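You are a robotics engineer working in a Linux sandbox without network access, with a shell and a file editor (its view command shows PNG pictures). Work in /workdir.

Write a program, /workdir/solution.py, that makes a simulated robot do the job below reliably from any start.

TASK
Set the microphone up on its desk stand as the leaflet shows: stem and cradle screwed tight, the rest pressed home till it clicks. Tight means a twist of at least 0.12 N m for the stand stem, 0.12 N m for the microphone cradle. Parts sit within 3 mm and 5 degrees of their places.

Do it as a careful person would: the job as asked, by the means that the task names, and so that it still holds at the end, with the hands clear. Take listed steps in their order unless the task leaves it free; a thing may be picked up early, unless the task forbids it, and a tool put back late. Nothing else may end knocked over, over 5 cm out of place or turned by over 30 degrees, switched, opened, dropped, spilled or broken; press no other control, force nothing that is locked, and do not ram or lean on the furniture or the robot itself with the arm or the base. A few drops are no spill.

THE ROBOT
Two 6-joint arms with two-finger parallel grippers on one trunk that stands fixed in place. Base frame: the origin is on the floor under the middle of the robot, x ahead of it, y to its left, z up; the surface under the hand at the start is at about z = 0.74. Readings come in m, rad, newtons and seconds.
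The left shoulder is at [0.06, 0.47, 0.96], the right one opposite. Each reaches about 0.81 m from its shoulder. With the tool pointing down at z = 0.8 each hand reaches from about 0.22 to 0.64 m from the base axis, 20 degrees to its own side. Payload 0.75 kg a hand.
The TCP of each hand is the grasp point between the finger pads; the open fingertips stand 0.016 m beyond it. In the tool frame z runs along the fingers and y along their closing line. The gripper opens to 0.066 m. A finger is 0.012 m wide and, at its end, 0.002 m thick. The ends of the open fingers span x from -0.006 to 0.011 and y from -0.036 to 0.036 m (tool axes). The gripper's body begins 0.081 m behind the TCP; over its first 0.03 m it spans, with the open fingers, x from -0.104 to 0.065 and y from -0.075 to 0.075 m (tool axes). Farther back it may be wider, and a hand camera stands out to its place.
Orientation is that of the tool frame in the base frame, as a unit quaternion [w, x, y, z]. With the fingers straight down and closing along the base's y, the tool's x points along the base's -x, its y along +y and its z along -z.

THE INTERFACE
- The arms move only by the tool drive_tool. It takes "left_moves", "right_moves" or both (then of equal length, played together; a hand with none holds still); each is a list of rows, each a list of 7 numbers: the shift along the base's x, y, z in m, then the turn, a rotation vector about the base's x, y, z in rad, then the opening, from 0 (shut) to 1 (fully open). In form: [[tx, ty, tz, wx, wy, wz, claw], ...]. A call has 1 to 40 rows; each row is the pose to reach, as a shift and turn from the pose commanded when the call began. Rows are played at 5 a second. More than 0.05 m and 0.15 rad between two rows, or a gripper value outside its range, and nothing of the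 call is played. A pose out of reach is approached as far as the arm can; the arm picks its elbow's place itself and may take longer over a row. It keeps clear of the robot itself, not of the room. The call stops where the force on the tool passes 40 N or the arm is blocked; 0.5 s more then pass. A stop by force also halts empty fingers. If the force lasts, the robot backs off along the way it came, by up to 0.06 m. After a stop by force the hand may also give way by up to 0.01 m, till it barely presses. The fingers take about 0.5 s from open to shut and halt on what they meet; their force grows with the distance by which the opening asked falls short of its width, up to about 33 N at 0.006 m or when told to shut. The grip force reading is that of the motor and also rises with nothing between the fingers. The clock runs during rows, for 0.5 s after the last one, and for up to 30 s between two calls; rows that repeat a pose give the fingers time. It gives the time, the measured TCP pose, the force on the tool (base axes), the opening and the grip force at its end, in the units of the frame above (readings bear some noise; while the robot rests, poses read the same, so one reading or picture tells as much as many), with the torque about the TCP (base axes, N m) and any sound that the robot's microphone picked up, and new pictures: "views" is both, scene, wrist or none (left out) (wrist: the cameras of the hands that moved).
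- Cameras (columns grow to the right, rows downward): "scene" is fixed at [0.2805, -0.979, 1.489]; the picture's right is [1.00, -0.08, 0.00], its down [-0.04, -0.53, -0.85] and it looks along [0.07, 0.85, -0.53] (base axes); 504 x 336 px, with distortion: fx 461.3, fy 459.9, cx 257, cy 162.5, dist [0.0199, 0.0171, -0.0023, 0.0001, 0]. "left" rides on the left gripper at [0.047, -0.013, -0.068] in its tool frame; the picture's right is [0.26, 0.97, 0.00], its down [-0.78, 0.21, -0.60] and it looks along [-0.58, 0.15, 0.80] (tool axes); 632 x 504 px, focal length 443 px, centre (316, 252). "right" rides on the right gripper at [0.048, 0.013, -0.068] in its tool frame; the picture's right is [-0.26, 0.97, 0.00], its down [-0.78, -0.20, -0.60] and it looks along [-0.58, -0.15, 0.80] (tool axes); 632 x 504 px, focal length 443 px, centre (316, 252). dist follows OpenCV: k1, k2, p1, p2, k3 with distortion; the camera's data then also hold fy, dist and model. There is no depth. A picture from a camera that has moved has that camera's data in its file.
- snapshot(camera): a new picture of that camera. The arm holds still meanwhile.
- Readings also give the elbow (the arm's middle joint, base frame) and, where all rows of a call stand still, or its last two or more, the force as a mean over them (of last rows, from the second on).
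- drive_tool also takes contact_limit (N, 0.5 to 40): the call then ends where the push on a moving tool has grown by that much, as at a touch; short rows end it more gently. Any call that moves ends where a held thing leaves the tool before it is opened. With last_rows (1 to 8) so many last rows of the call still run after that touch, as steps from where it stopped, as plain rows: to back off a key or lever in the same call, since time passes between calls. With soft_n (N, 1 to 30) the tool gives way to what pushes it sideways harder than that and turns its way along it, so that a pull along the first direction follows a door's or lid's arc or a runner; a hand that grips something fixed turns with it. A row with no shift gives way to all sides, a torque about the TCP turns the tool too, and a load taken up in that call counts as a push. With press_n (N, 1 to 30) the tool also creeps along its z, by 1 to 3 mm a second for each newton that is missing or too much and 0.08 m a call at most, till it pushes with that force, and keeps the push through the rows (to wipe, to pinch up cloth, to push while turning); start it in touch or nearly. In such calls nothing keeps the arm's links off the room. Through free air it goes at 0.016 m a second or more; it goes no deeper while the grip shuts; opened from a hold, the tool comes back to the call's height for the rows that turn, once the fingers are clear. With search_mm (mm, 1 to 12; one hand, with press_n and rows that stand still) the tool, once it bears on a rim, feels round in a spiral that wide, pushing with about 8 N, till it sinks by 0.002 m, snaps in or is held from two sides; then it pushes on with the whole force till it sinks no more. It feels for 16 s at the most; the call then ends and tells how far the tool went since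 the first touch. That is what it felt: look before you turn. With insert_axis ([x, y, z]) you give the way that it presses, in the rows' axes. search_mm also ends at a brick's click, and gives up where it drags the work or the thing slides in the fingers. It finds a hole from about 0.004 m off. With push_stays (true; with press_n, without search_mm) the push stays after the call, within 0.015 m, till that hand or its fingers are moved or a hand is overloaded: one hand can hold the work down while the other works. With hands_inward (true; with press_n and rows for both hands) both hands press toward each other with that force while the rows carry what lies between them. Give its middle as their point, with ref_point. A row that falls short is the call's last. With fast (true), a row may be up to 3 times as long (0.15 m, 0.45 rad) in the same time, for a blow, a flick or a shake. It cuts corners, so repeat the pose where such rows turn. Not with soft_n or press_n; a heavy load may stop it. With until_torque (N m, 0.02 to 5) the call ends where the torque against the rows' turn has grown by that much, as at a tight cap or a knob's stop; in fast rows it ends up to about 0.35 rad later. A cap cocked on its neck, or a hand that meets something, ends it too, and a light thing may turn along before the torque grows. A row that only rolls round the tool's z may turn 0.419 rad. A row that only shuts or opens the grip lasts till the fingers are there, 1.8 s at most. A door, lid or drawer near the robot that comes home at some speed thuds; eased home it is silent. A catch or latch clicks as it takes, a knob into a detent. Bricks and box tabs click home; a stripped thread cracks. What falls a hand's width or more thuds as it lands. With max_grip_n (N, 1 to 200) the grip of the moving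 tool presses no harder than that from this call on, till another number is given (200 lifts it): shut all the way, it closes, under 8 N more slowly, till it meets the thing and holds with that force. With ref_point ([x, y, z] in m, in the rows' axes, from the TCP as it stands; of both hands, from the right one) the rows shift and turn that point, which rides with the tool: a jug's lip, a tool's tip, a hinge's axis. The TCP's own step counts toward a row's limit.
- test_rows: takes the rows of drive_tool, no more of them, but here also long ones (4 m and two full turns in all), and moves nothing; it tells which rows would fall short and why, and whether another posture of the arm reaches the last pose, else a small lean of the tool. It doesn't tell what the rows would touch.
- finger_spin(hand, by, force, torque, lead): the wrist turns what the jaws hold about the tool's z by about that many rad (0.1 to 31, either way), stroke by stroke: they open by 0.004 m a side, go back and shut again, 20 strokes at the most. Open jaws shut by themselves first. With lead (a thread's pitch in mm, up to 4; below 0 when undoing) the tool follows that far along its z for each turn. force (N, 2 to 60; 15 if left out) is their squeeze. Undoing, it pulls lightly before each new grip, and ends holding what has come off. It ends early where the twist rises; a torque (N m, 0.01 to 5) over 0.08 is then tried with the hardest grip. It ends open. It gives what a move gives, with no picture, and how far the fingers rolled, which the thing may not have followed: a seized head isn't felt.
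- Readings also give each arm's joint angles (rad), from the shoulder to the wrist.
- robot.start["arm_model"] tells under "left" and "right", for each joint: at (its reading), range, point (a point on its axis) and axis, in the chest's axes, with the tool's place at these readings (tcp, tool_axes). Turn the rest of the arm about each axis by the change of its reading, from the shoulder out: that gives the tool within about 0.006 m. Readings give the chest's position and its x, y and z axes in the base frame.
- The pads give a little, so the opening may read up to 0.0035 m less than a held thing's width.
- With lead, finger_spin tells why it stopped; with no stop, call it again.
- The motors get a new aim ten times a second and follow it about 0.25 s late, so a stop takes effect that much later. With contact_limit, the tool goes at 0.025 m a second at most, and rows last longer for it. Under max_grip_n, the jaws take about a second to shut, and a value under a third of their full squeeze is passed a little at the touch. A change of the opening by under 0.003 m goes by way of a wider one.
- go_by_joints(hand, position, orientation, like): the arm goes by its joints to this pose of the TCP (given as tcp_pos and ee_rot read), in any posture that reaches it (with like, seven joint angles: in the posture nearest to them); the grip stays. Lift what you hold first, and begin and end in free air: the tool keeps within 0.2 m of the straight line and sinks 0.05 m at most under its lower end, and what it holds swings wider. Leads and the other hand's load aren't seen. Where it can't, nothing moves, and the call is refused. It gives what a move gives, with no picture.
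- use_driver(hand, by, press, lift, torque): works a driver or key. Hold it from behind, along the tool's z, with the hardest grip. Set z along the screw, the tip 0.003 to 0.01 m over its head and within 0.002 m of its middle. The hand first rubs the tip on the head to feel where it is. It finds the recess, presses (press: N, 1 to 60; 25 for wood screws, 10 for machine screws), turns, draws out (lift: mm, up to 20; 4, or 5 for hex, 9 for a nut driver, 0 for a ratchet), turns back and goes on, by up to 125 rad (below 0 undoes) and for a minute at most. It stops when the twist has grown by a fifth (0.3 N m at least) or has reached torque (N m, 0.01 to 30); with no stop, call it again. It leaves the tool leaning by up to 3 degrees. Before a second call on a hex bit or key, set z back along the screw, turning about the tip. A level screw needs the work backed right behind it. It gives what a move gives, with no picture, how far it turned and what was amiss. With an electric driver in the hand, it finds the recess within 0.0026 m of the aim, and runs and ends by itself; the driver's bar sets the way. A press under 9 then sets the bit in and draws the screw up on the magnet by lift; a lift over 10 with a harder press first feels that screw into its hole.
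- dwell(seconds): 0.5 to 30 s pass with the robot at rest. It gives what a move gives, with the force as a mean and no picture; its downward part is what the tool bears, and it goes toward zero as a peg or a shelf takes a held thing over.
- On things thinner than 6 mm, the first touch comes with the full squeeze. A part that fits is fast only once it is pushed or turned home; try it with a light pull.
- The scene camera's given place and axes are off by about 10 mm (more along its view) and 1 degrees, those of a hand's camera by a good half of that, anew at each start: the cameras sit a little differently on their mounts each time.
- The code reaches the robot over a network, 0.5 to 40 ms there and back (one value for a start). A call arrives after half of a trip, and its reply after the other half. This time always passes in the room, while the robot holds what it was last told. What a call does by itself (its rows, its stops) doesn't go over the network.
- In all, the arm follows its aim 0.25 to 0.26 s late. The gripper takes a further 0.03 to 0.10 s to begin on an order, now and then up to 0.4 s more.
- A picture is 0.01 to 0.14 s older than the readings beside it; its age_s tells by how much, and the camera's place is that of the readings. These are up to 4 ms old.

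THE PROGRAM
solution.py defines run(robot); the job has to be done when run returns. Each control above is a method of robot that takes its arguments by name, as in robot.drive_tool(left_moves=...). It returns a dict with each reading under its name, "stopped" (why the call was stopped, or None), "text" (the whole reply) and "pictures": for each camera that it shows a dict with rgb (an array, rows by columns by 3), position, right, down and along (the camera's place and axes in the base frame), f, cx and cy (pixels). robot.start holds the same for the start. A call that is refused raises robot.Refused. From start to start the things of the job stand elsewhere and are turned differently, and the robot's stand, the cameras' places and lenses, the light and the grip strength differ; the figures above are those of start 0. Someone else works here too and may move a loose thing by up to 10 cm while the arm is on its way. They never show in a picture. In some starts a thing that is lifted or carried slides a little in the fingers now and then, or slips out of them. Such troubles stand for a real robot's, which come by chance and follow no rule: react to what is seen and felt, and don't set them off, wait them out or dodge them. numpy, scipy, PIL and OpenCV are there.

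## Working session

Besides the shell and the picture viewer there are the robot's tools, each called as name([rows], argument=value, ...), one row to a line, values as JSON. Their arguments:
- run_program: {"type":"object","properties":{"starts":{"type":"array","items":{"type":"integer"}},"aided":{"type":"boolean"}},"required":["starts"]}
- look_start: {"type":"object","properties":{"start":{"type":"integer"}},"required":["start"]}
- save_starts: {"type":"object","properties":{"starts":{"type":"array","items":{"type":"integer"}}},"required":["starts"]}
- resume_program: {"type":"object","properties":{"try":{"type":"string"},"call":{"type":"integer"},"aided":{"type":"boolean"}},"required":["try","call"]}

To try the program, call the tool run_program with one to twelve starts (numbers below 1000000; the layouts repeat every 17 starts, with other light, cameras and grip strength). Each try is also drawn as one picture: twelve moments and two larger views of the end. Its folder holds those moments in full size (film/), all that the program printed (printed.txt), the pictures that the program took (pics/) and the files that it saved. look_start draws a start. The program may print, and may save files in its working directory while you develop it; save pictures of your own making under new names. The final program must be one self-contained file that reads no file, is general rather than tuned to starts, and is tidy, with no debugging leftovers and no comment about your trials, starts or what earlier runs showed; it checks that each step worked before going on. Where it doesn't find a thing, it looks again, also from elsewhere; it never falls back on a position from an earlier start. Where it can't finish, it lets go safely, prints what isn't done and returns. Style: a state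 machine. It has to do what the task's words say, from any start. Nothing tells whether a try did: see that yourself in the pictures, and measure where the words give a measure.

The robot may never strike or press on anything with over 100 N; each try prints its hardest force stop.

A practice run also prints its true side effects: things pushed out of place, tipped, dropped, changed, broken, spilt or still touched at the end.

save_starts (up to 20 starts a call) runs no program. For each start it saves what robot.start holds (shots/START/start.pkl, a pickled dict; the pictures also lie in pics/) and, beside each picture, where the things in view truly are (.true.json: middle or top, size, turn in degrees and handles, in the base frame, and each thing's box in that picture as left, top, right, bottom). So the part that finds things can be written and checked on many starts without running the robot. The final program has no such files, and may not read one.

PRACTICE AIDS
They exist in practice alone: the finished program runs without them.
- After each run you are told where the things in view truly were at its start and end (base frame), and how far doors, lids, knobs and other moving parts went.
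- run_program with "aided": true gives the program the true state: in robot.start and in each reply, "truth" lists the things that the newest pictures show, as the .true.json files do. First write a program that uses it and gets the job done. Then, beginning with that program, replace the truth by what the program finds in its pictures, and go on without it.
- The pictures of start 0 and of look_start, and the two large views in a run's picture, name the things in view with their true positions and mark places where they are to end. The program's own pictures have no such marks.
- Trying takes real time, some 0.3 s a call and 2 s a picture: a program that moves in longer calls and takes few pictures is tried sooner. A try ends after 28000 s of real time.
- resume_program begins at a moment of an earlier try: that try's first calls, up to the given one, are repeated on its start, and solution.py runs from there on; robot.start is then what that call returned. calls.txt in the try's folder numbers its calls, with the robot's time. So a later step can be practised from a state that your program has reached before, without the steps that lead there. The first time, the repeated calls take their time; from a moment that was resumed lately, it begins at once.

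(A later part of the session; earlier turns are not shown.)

View /workdir/m1.png

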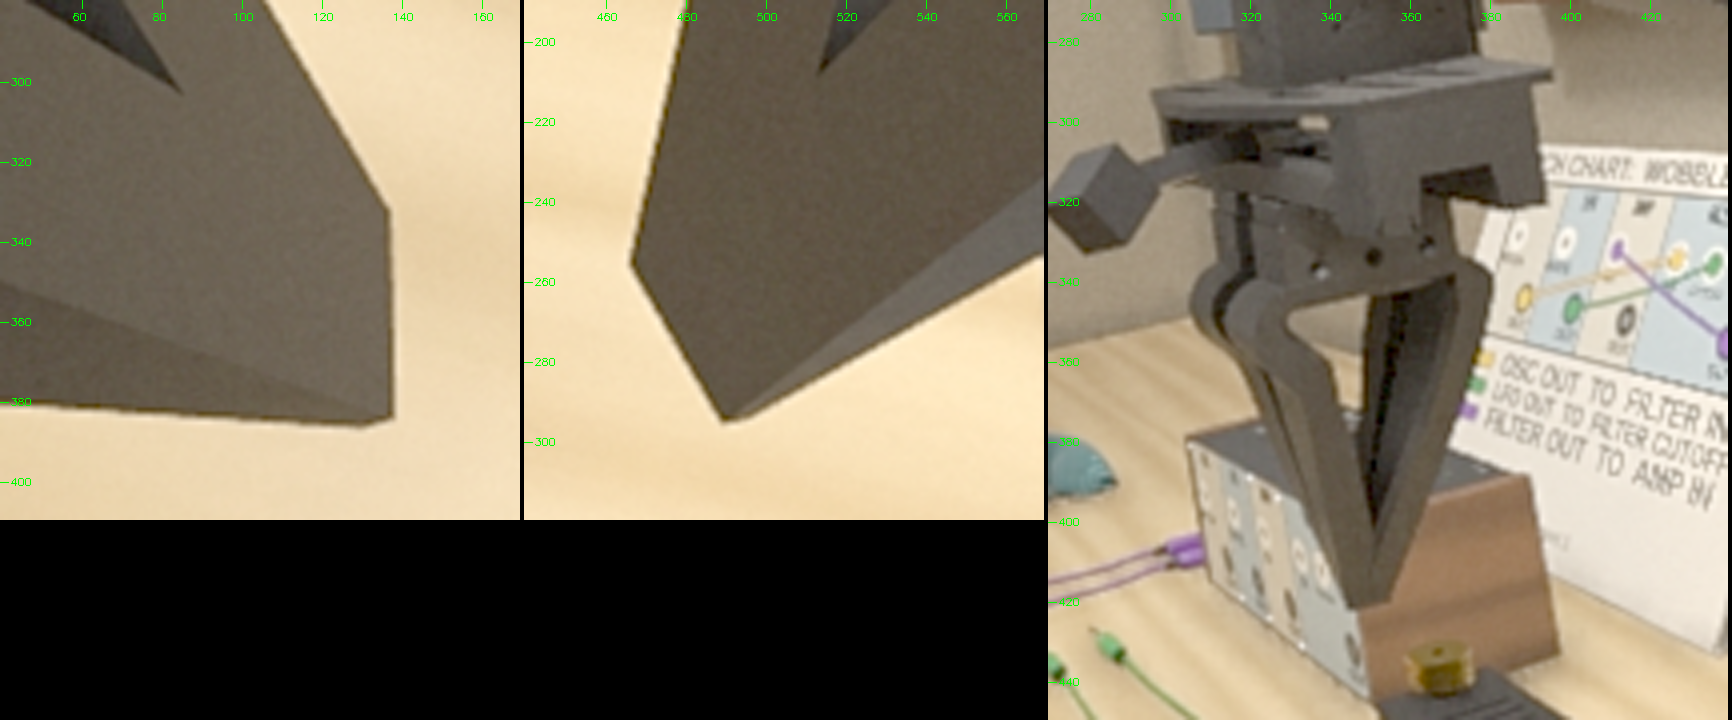

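View /workdir/m2.png

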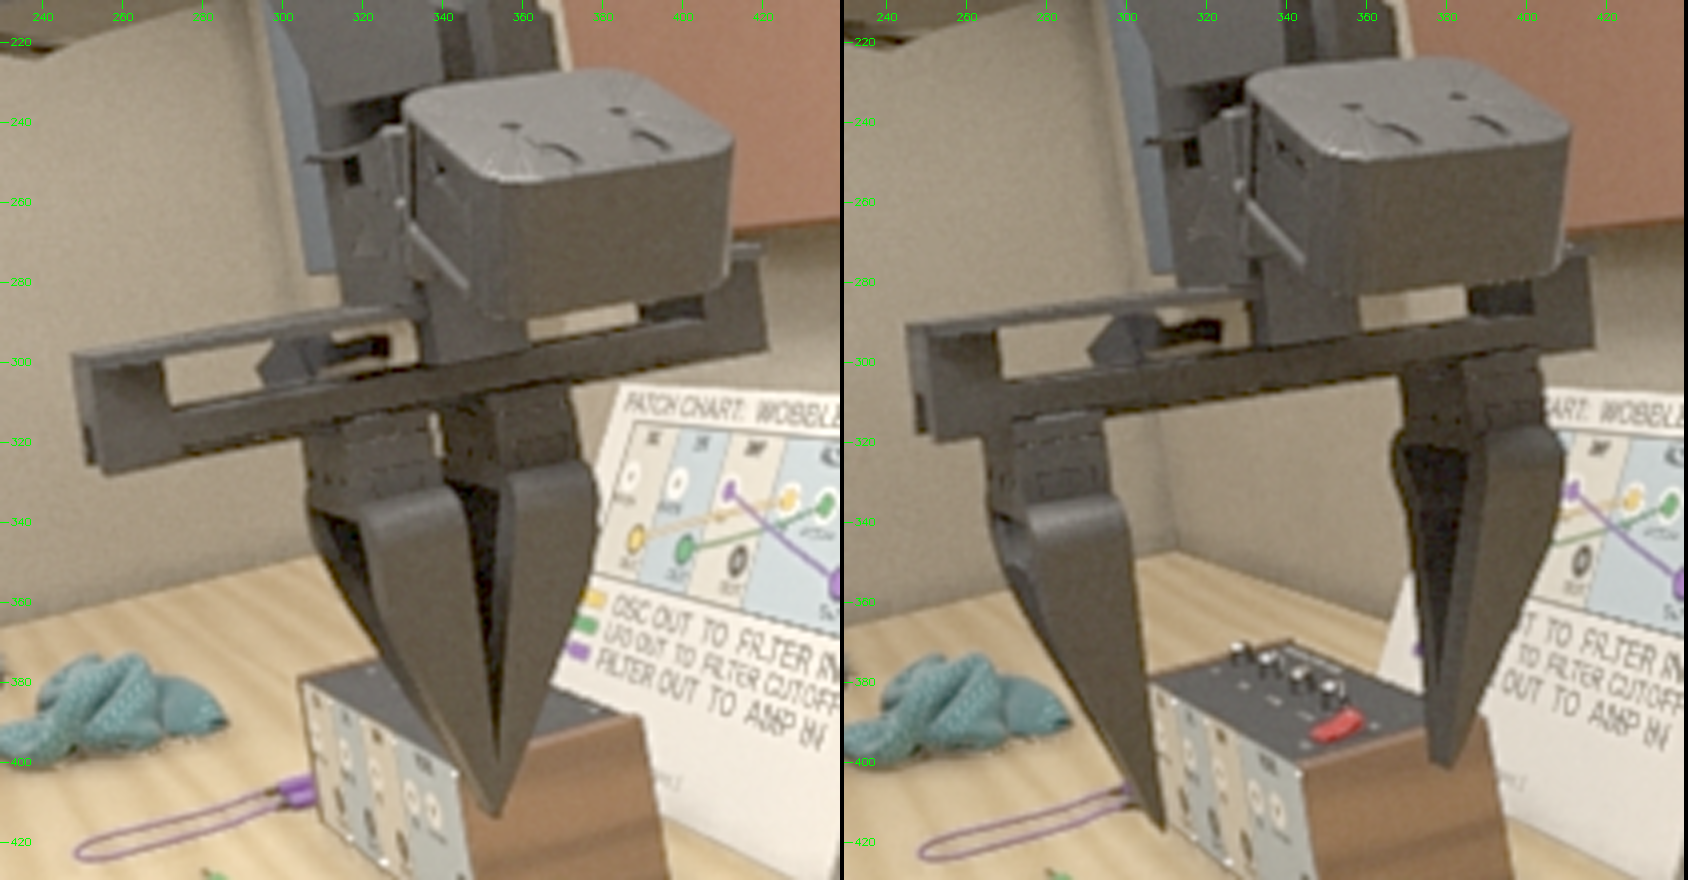

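```bash
cd /workdir; ls; ls dev runs; cat dev/base.py dev/kin.py; cat lay.py
```

```text
dev
lay.py
m1.png
m2.png
mont.py
pics
runs
shots
solution.py
start0
dev:
base.py
cal11.pkl
cal13.pkl
cal7.pkl
cal8.pkl
calG.pkl
calX.pkl
crop.py
e1.py
e2.py
e3.py
e4.py
fit0.pkl
fit1.pkl
kin.py
look_log.py
o1.txt
o2.txt
t1.py
t2.py
t3.py
t4.py
t5.py
t6.py
t7.py
t8.py
t9.py
vis.py

runs:
002_start13
003_start13
004_start4
005_start5
006_start11
006_start13
006_start7
006_start8
import numpy as np, cv2, pickle, time
from scipy.spatial.transform import Rotation as Ro
np.set_printoptions(precision=4, suppress=True, linewidth=160)
def q2R(q): return Ro.from_quat([q[1],q[2],q[3],q[0]]).as_matrix()
def R2q(R):
    q=Ro.from_matrix(R).as_quat(); return [q[3],q[0],q[1],q[2]]
def rv(v): return Ro.from_rotvec(v).as_matrix()
def logR(R): return Ro.from_matrix(R).as_rotvec()
DOWN=np.diag([-1.,1.,-1.])
def Rz(a): return rv([0,0,a])
def toolR(heading,tilt,roll=0.):
    "tool leaning by tilt toward heading, rolled about its z"
    return Rz(heading)@rv([0,-tilt,0])@DOWN@Rz(roll)
SH={'left':np.array([0.06,0.47,0.96]),'right':np.array([0.06,-0.47,0.96])}
LOG=[]
class Arm:
    def __init__(s,robot,h):
        s.r=robot;s.h=h;s.last=robot.start;s.g=1.0
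        s.cp=s.p.copy();s.cR=s.R.copy()
    @property
    def p(s): return np.array(s.last[s.h+'_tcp_pos'])
    @property
    def R(s): return q2R(s.last[s.h+'_ee_rot'])
    @property
    def q(s): return np.array(s.last[s.h+'_joint angles'])
    @property
    def F(s): return np.array(s.last[s.h+'_wrist_force'])
    @property
    def T(s): return np.array(s.last[s.h+'_wrist_torque'])
    @property
    def w(s): return s.last[s.h+'_gripper_width']
    def rows(s,rows,**k):
        s.last=s.r.drive_tool(**{s.h+'_moves':[[float(x) for x in r] for r in rows]},**k)
        s.keep()
        return s.last
    def keep(s):
        LOG.append({k:v for k,v in s.last.items()})
    def rel(s,d,w=(0,0,0),g=None,step=0.03,hold=0,**k):
        d=np.array(d,float);w=np.array(w,float)
        if g is not None: s.g=g
        n=int(max(1,np.ceil(np.linalg.norm(d)/step),np.ceil(np.linalg.norm(w)/0.14)))
        rows=[[*(d*(i+1)/n),*(w*(i+1)/n),s.g] for i in range(n)]
        rows+= [rows[-1]]*hold
        return s.rows(rows,**k)
    def go(s,p,R=None,g=None,it=1,**k):
        R=s.R if R is None else R
        for i in range(it):
            r=s.rel(np.array(p)-s.p,logR(R@s.R.T),g,**(k if i==it-1 else {}))
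            if r['stopped']: print('STOP',r['stopped'])
        print(s.h,'go',np.array(p),'err',s.p-p,np.degrees(logR(s.R@R.T)),'q',s.q)
        return r
    def snap(s,cam=None):
        r=s.r.snapshot(camera=cam or s.h)
        LOG.append(dict(r,_last={k:v for k,v in s.last.items() if k not in('pictures','truth')}))
        return r
def dump(name='log.pkl'):
    pickle.dump(LOG,open(name,'wb'))
def truth(robot):
    t=robot.start['truth']
    return {x['name']:x for x in t}
SIDE={'left':1.,'right':-1.}
def fk(h,q):
    s=-SIDE[h];R=np.eye(3);p=SH[h].copy();P=[];A=[]
    for ax,a,step in zip(((0,0,s),(0,1,0),(0,1,0),(0,0,s),(0,1,0),(0,0,s)),q,((0,0,0),(.05955,0,.3),(0,0,.2),(0,0,.1),(0,0,.1047),(0,0,.095))):
        P.append(p);A.append(R@ax);R=R@cv2.Rodrigues(np.array(ax,float)*a)[0];p=p+R@step
    T=np.eye(4);T[:3,:3]=R;T[:3,3]=p
    return T,np.array(P),np.array(A)
def ik(h,p,R):
    s=-SIDE[h];w=p-.1997*R[:,2]-SH[h];a=np.arctan2(w[1],w[0]);r=np.hypot(w[0],w[1]);d=np.hypot(r,w[2]);L=np.hypot(.05955,.3);o=np.arctan2(.05955,.3)
    if d>L+.3-.002: return None
    e=np.arccos((d*d-L*L-.09)/(2*L*.3));q2=np.arctan2(r,w[2])-np.arctan2(.3*np.sin(e),L+.3*np.cos(e))-o;q3=e+o
    M=(Rz(a)@rv([0,q2+q3,0])).T@R
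    q5=np.arccos(np.clip(M[2,2],-1,1));q4=np.arctan2(M[1,2],M[0,2]);q6=np.arctan2(M[2,1],-M[2,0])
    return np.array([s*a,q2,q3,s*q4,q5,s*q6])
import json,glob
names=['stand base','stand stem','microphone cradle','microphone body','mesh grille','pop shield','shield holder']
for s in range(17):
    T={}
    for f in glob.glob(f'shots/{s}/pics/*.true.json'):
        for t in json.load(open(f))['things']: T[t['name']]=t
    print('==',s)
    for n in names:
        t=T.get(n)
        print('  ',n, t and (t['centre'],t['size'],t['yaw']))
    print('   others:',[(n,t['centre'][:2]) for n,t in T.items() if n not in names])
```

```bash
cd /workdir; cat dev/vis.py; cat dev/e4.py
```

```text
import numpy as np, cv2, pickle, json, glob
from scipy.spatial.transform import Rotation as Ro
from scipy.optimize import least_squares
np.set_printoptions(precision=4, suppress=True, linewidth=170)
def rv(v): return cv2.Rodrigues(np.asarray(v,float))[0]
def logR(R): return Ro.from_matrix(R).as_rotvec()
def q2R(q): return Ro.from_quat([q[1],q[2],q[3],q[0]]).as_matrix()
def T_(R=np.eye(3),p=(0,0,0)):
    T=np.eye(4);T[:3,:3]=R;T[:3,3]=p;return T
def inv(T): return T_(T[:3,:3].T,-T[:3,:3].T@T[:3,3])
def tw(x): return T_(rv(x[3:6]),x[:3])
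def ap(T,X): return X@T[:3,:3].T+T[:3,3]
def camT(p):
    R=np.stack([p['right'],p['down'],p['along']],1);u,_,v=np.linalg.svd(R);return T_(u@v,p['position'])
F=443.3;C=np.array([315.5,251.5])
def proj(X): return F*X[...,:2]/X[...,2:]+C
D0=dict(st_fr=14,st_fh=14,st_r=9,st_h=71,st_tr=4.6,st_top=81,
 bo_r=14.5,bo_h=86,bo_nr=11.5,bo_nh=97,bo_pr=2.7,bo_cr=7.5,bo_c0=108,bo_c1=117.5,bo_r1=42,bo_r2=76,bo_tr=6,bo_top=119,
 gr_r=17.5,gr_c=10,gr_h=40,gr_top=52,
 cr_r=21,cr_top=46,cr_b=14,cr_fr=12,cr_ir=15,cr_r1=25,cr_r2=37,cr_rr=21.7,
 ba_r=55,ba_h=10,ba_c=16,ba_sr=4.6,ba_st=26,so_0=51,so_1=71,so_w=12,so_h=36,ho_a=3.7,ho_b=6.2,ho_c=61,
 hd_w=24,hd_h=24,sh_a=7,sh_b=8,sh_0=24.5,sh_1=64,sh_r=3.5,sh_R=42,sh_z=209,sh_t=4)
class Shape:
    def __init__(s): s.rings=[];s.limbs=[];s.lines=[];s.cyl=[];s.box=[]
    def cylinder(s,r,z0,z1,rings=(1,1),limb=1,kind=0):
        s.cyl.append((r,z0,z1))
        if limb:s.limbs.append((r,z0,r,z1))
        if rings[0]:s.rings.append((r,z0,0))
        if rings[1]:s.rings.append((r,z1,0))
    def cuboid(s,lo,hi,bottom=True):
        s.box.append((np.array(lo,float),np.array(hi,float)))
        c=[lo,hi]
        for ax in range(3):
            for i in (0,1):
                for j in (0,1):
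                    a=np.zeros(3);b=np.zeros(3);o=[k for k in range(3) if k!=ax]
                    a[ax]=lo[ax];b[ax]=hi[ax];a[o[0]]=b[o[0]]=c[i][o[0]];a[o[1]]=b[o[1]]=c[j][o[1]]
                    if bottom or max(a[2],b[2])>lo[2]: s.lines.append((a,b))
    def samples(s,eye,N=None,step=2.5):
        "eye in mm; returns X,tangent,kind,(counts)"
        X=[];T=[];K=[];cnt=[];it=iter(N) if N else None
        def num(n):
            n=next(it) if it else max(2,int(n));cnt.append(n);return n
        for r,z,k in s.rings:
            n=num(2*np.pi*r/step);a=np.arange(n)*2*np.pi/n
            X.append(np.c_[r*np.cos(a),r*np.sin(a),z+0*a]);T.append(np.c_[-np.sin(a),np.cos(a),0*a]);K+=[k]*n
        L=list(s.lines);d=np.hypot(eye[0],eye[1]);a0=np.arctan2(eye[1],eye[0])
        for r0,z0,r1,z1 in s.limbs:
            m=(r1-r0)/(z1-z0);c=np.clip((r0+m*(eye[2]-z0))/d,-1,1)
            for sg in(-1,1):
                a=a0+sg*np.arccos(c);e=np.array([np.cos(a),np.sin(a),0])
                L.append((r0*e+[0,0,z0],r1*e+[0,0,z1]))
        for a,b in L:
            l=np.linalg.norm(b-a);n=num(l/step);t=(np.arange(n)+.5)/n
            X.append(a+t[:,None]*(b-a));T.append(np.tile((b-a)/l,(n,1)));K+=[0]*n
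        return np.vstack(X),np.vstack(T),np.array(K),cnt
    def hidden(s,eye,X,eps=.35):
        D=X-eye;h=np.zeros(len(X),bool)
        with np.errstate(all='ignore'):
            for r,z0,z1 in s.cyl:
                a=(D[:,:2]**2).sum(1);b=D[:,:2]@eye[:2];c=eye[:2]@eye[:2]-(r-eps)**2;q=np.sqrt(b*b-a*c)
                ta=(z0+eps-eye[2])/D[:,2];tb=(z1-eps-eye[2])/D[:,2]
                t0=np.maximum((-b-q)/a,np.minimum(ta,tb));t1=np.minimum((-b+q)/a,np.maximum(ta,tb))
                h|=(t0<t1)&(t0<1)&(t1>0)
            for lo,hi in s.box:
                ta=(lo+eps-eye)/D;tb=(hi-eps-eye)/D
                t0=np.minimum(ta,tb).max(1);t1=np.maximum(ta,tb).min(1)
                h|=(t0<t1)&(t0<1)&(t1>0)
        return h
def shapes(d):
    g=type('d',(),d);S={}
    s=S['stem']=Shape();s.cylinder(g.st_fr,0,g.st_fh);s.cylinder(g.st_r,g.st_fh,g.st_h);s.cylinder(g.st_tr,g.st_h,g.st_top,(0,1))
    s=S['body']=Shape();s.cylinder(g.bo_r,0,g.bo_h);s.cylinder(g.bo_nr,g.bo_h,g.bo_nh,(0,1));s.cylinder(g.bo_pr,g.bo_nh,g.bo_c0,(0,0));s.cylinder(g.bo_cr,g.bo_c0,g.bo_c1,(1,0))
    s.cylinder(g.bo_tr,g.bo_c1,g.bo_top,(0,1),0)
    s.rings+=[(g.bo_r+.2,g.bo_r1,1),(g.bo_r+.2,g.bo_r2,1)]
    s=S['grille']=Shape();s.cylinder(g.gr_r,0,g.gr_h,(1,0));s.rings+=[(g.gr_r,g.gr_c,0)]
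    a=np.radians([0,20,40,60,80]);r=g.gr_r*np.cos(a);z=g.gr_h+(g.gr_top-g.gr_h)*np.sin(a)
    for i in range(4): s.cyl.append((r[i+1],z[i],z[i+1]))
    s.dome=(g.gr_r,g.gr_h,g.gr_top-g.gr_h)
    s=S['cradle']=Shape();s.cylinder(g.cr_r,g.cr_b,g.cr_top);s.cylinder(g.cr_fr,0,g.cr_b,(1,0));s.rings+=[(g.cr_ir,g.cr_top,0),(g.cr_rr,g.cr_r1,2),(g.cr_rr,g.cr_r2,2)]
    s=S['base']=Shape();s.cylinder(g.ba_r,0,g.ba_h);s.cylinder(g.ba_sr,g.ba_c,g.ba_st);s.cuboid([g.so_0,-g.so_w,0],[g.so_1,g.so_w,g.so_h])
    c=[np.array([g.ho_c+i*g.ho_a,j*g.ho_b,g.so_h]) for i,j in((1,1),(1,-1),(-1,-1),(-1,1))];s.lines+=[(c[i],c[i-1]) for i in range(4)]
    s=S['holder']=Shape();s.cuboid([-g.hd_w,-g.hd_w,0],[g.hd_w,g.hd_w,g.hd_h])
    s=S['shield']=Shape();s.cuboid([-g.sh_a,-g.sh_b,g.sh_0],[g.sh_a,g.sh_b,g.sh_1]);s.cylinder(g.sh_r,g.sh_1,g.sh_z-g.sh_R,(0,0));s.hoop=(g.sh_R-g.sh_t,g.sh_t,g.sh_z)
    return S
def samples(s,eye,N=None,step=2.5):
    X,T,K,cnt=s.samples(eye,N,step)
    if hasattr(s,'dome'):
        r,z,h=s.dome;sc=np.array([r,r,h]);e=(eye-[0,0,z])/sc;d=np.linalg.norm(e);e=e/d
        u=np.cross([0,0,1],e);u/=np.linalg.norm(u);v=np.cross(e,u);a=np.linspace(.15,np.pi-.15,20)[:,None];k=np.sqrt(1-1/d**2)
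        P=(e/d+k*(u*np.cos(a)+v*np.sin(a)))*sc+[0,0,z];t=(-u*np.sin(a)+v*np.cos(a))*sc
        X=np.vstack([X,P]);T=np.vstack([T,t/np.linalg.norm(t,axis=1)[:,None]]);K=np.r_[K,[0]*20]
    if hasattr(s,'hoop'):
        R,t,z=s.hoop;a=np.arange(60)*2*np.pi/60;rad=np.c_[0*a,np.cos(a),np.sin(a)];tan=np.c_[0*a,-np.sin(a),np.cos(a)];P=R*rad+[0,0,z]
        n=np.cross(tan,P-eye);n/=np.linalg.norm(n,axis=1)[:,None];n*=np.sign((n*rad).sum(1))[:,None]
        X=np.vstack([X,P+t*n]);T=np.vstack([T,tan]);K=np.r_[K,[0]*60]
    return X,T,K,cnt
NAMES={'stand stem':'stem','microphone body':'body','mesh grille':'grille','microphone cradle':'cradle','stand base':'base','shield holder':'holder','pop shield':'shield'}
def true_poses(things):
    P={}
    for t in things:
        n=NAMES.get(t['name'])
        if not n: continue
        R=rv([0,0,np.radians(t['yaw'])]);p=np.array([*t['centre'][:2],0.74])
        if n=='base': p-=R@[0.008,0,0]
        P[n]=T_(R,p)
    return P
def finger_mask(rgb):
    g=cv2.GaussianBlur(rgb,(0,0),2).max(2)
    return None
def profiles(img,u,n,L):
    t=np.c_[-n[:,1],n[:,0]];s=np.arange(-L-2,L+3)
    P=0
    for o in(-1.5,0,1.5):
        m=(u[:,None]+s[None,:,None]*n[:,None]+o*t[:,None]).astype(np.float32)
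        P=P+cv2.remap(img,m[...,0],m[...,1],cv2.INTER_LINEAR,borderMode=cv2.BORDER_REPLICATE)
    return P/3
def edges(img,u,n,K,L):
    P=profiles(img,u,n,L);Y=P.mean(2)
    g=np.linalg.norm(P[:,3:-1]-P[:,1:-3],axis=2)/1.73
    dark=np.minimum(Y[:,4:],Y[:,:-4])-Y[:,2:-2]
    red=P[...,0]-P[...,1];red=cv2.GaussianBlur(red,(7,1),1.5)[:,2:-2]*.5
    g=np.where(K[:,None]==1,dark,np.where(K[:,None]==2,red,g))
    c=g/(Y[:,2:-2]+30)
    pk=np.zeros_like(g,bool);pk[:,1:-1]=(g[:,1:-1]>=g[:,:-2])&(g[:,1:-1]>g[:,2:])&(g[:,1:-1]>2.5)
    s=np.arange(-L,L+1);sc=pk*c/(c+.08)*np.exp(-.5*(s/(.7*L))**2)
    i=sc.argmax(1);r=np.arange(len(u));ok=sc[r,i]>0;i=np.clip(i,1,2*L-1)
    a,b,e=g[r,i-1],g[r,i],g[r,i+1]
    return s[i]+np.clip(.5*(a-e)/np.minimum(a-2*b+e,-1e-6),-.5,.5),ok*np.maximum(c[r,i],0)/(np.maximum(c[r,i],0)+.08)
def visible(S,poses,cam,name,mask,step=2.5):
    To=inv(cam)@poses[name];eye=inv(To)[:3,3]*1e3
    X,T,K,cnt=samples(S[name],eye,None,step);Xc=ap(To,X*1e-3);ok=Xc[:,2]>.03
    u=proj(Xc);t=proj(ap(To,(X+T)*1e-3))-u;l=np.linalg.norm(t,axis=1);n=np.c_[-t[:,1],t[:,0]]/(l[:,None]+1e-9)
    ok&=(u>4).all(1)&(u<[627,499]).all(1)&(l*Xc[:,2]/F>.25e-3)
    for m in poses:
        A=inv(poses[m]);ok&=~S[m].hidden(ap(A,cam[:3,3])*1e3,ap(A@poses[name],X*1e-3)*1e3)
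    ui=np.clip(np.nan_to_num(u),0,[631,503]).astype(int);ok&=~mask[ui[:,1],ui[:,0]]
    return X,u,n,K,ok,cnt
def fingers_from(rgbs):
    m=np.max([cv2.GaussianBlur(r,(0,0),2).max(2) for r in rgbs],0)<75
    return cv2.dilate(m.astype(np.uint8),np.ones((9,9),np.uint8))>0
def draw(rgb,S,poses,cam,mask,col=(0,255,0),sc=1,im=None):
    if im is None: im=cv2.resize((255*(rgb[...,::-1]/255.)**.7).astype(np.uint8),None,fx=sc,fy=sc,interpolation=cv2.INTER_CUBIC)
    for nme in poses:
        X,u,n,K,ok,_=visible(S,poses,cam,nme,mask,1.5)
        for p in ((u[ok]+.5)*sc).astype(int): im[p[1],p[0]]=col
    return im
def load(run):
    V=[]
    for r in pickle.load(open(run+'/log.pkl','rb')):
        for c,p in (r.get('pictures') or {}).items():
            if c=='scene': continue
            st=r.get('_last',r)
            V.append(dict(hand=c,rgb=p['rgb'],cam=camT(p),q=np.array(st[c+'_joint angles']),tool=T_(q2R(st[c+'_ee_rot']),st[c+'_tcp_pos']),w=st[c+'_gripper_width'],truth=r.get('truth'),F=st[c+'_wrist_force'],Tq=st[c+'_wrist_torque']))
    return V
def tile(ims,cols,out):
    h,w=ims[0].shape[:2];ims=ims+[0*ims[0]]*(-len(ims)%cols)
    cv2.imwrite(out,np.vstack([np.hstack(ims[i:i+cols]) for i in range(0,len(ims),cols)]))
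def response(rgb,tol):
    im=cv2.GaussianBlur(rgb.astype(np.float32),(0,0),1.0)
    gx=cv2.Sobel(im,-1,1,0)/4;gy=cv2.Sobel(im,-1,0,1)/4
    a,b,c=[(x).mean(2) for x in(gx*gx,gx*gy,gy*gy)]
    a,b,c=[cv2.GaussianBlur(x,(0,0),1.0) for x in(a,b,c)]
    m=np.sqrt(np.hypot(a-c,2*b));ang=np.arctan2(2*b,a-c);cn=np.maximum(m-2,0)/(im.mean(2)+30);s=cn/(cn+.08)
    out=[]
    for k in range(12):
        r=(s*np.maximum(0,np.cos(ang-k*np.pi/6))**3).astype(np.float32)
        if tol>1:
            r=cv2.GaussianBlur(cv2.dilate(r,cv2.getStructuringElement(cv2.MORPH_ELLIPSE,(2*tol-1,)*2)),(0,0),tol*.5)
        out.append(r-.6*cv2.blur(r,(41,41)))
    return np.array(out)
def obin(n): return np.round(np.arctan2(n[:,1],n[:,0])*12/np.pi).astype(int)%12
def coarse(rgb,S,P,cam,mask,sig=(.007,.007,.007,.05,.05,.04),seed=0):
    rng=np.random.default_rng(seed);Xs=[];B=[]
    for nme in P:
        X,u,n,K,ok,_=visible(S,P,cam,nme,mask&False,4);Xs.append(ap(inv(cam)@P[nme],X[ok]*1e-3));B.append(obin(n[ok]))
    X=np.vstack(Xs);B=np.concatenate(B)
    if len(X)<20: return cam
    sig=np.array(sig);pop=rng.normal(size=(4000,6))*sig
    for tol,sg in((8,.25),(8,.15),(5,.12),(5,.08),(3,.05),(3,.03),(2,.02)):
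        R=response(rgb,tol)*~mask
        Rm=Ro.from_rotvec(pop[:,3:]).as_matrix();u=proj(np.einsum('nij,kj->nki',Rm,X)+pop[:,None,:3])
        ui=np.round(u).astype(int);ins=(ui>=0).all(2)&(ui<[632,504]).all(2);ui=np.clip(ui,0,[631,503])
        sc=(R[B[None],ui[...,1],ui[...,0]]*ins).mean(1)-.002*((pop/sig)**2).sum(1)
        el=pop[np.argsort(-sc)[:40]];best=el[0]
        i=rng.integers(0,40,(3,1500));nz=rng.normal(size=(1500,6))*sig*sg
        nz[:,:3]*=3;c=X.mean(0);comp=np.cross(c,nz[:,:3])/(c@c);nz[:,3:]-=comp
        pop=np.vstack([el,el[i[0]//2]+nz])
    return cam@inv(tw(best))
def twistJ(Xc,n):
    z=Xc[:,2:];g=F/z*np.c_[n,-(n*Xc[:,:2]).sum(1,keepdims=True)/z]
    return np.c_[g,np.cross(Xc,g)]
def refine(rgb,S,P,cam,mask,cam0=None,Ls=(8,6,4,3,3)):
    img=cv2.GaussianBlur(rgb.astype(np.float32),(0,0),.7);cam0=cam if cam0 is None else cam0
    for L in Ls:
        J=[];d=[];w=[];obs=[]
        for nme in P:
            X,u,n,K,ok,cnt=visible(S,P,cam,nme,mask)
            if ok.sum()<3: continue
            dd,ww=edges(img,u[ok],n[ok],K[ok],L);J.append(twistJ(ap(inv(cam)@P[nme],X[ok]*1e-3),n[ok]));d.append(dd);w.append(ww)
            obs.append((nme,cnt,ok,u[ok]+dd[:,None]*n[ok],n[ok],ww))
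        if not J: return cam,[],np.eye(6)*1e-9,0
        J=np.vstack(J);d=np.concatenate(d);w=np.concatenate(w);x=np.zeros(6)
        e=inv(cam)@cam0;x0=np.r_[e[:3,3],logR(e[:3,:3])];Pi=np.diag(1/np.array([.015]*3+[.08]*3)**2)
        for c in(L*.6,L*.4,L*.3,L*.25,L*.25):
            W=w/(1+((d-J@x)/c)**2)**2*.5;H=J.T@(J*W[:,None]);x=np.linalg.solve(H+Pi,J.T@(W*d)+Pi@x0)
        cam=cam@inv(tw(x))
    return cam,obs,H,float(np.mean(W)*2)
def run(robot):
    T=truth(robot);b=np.array(T['stand base']['centre']);sh=np.array(T['pop shield']['centre'])
    rng=np.random.default_rng(int(robot.start['left_tcp_pos'][0]*1e4))
    arms={h:Arm(robot,h) for h in SH}
    def park(h): arms[h].go([0.22,SIDE[h]*0.42,1.12],toolR(-SIDE[h]*.3,0))
    def clear(h,p,R):
        q=ik(h,p,R)
        if q is None or q[4]<.45 or q[4]>2.05 or abs(q[3])>1.3 or abs(q[5])>2.8 or q[2]<.35: return False
        _,P,_=fk(h,q)
        pts=np.vstack([p+np.array([[0,0,0],[-.09,0,-.11],[.05,0,-.07],[0,.06,-.08],[0,-.06,-.08],[0,0,-.15],[0,0,-.05]])@R.T,P[3:5],(P[2]+P[3])/2])
        near=np.hypot(*(pts[:,:2]-sh[:2]).T)<.12
        return pts[:,2].min()>.905 and not (near&(pts[:,2]<1.05)).any() and pts[:,0].max()<.62 and not ((pts[:,1]>b[1]+.33)&(pts[:,2]<.96)).any()
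    park('left')
    for h in('right','left'):
        A=arms[h];n=0;tries=0
        hd=np.arctan2(*(b-SH[h])[1::-1])
        if h=='left': A.go([0.3,0.2,1.1],toolR(hd,0.1))
        while n<32 and tries<30000:
            tries+=1
            R=toolR(hd+rng.uniform(-.9,.9),rng.uniform(-.25,.7) if rng.random()<.7 else 0,rng.normal()*.9)
            al=R@(np.array([-0.576,0.153*SIDE[h],0.803])+rng.normal(size=3)*.1)
            p=b-rng.uniform(.22,.42)*al/np.linalg.norm(al)-R@np.array([0.0475,-0.0127*SIDE[h],-0.0685])
            w=logR(R@A.R.T)
            if all(clear(h,A.p+(p-A.p)*t,rv(w*t)@A.R) for t in np.linspace(1,.15 if n else .5,12)) and (p-A.p)@(p-A.p)<.09:
                A.rel(p-A.p,w,hold=2);A.snap();n+=1
        print(h,n)
        A.rel([0,0,max(0,1.07-A.p[2])*.7]);park(h)
    dump()
```

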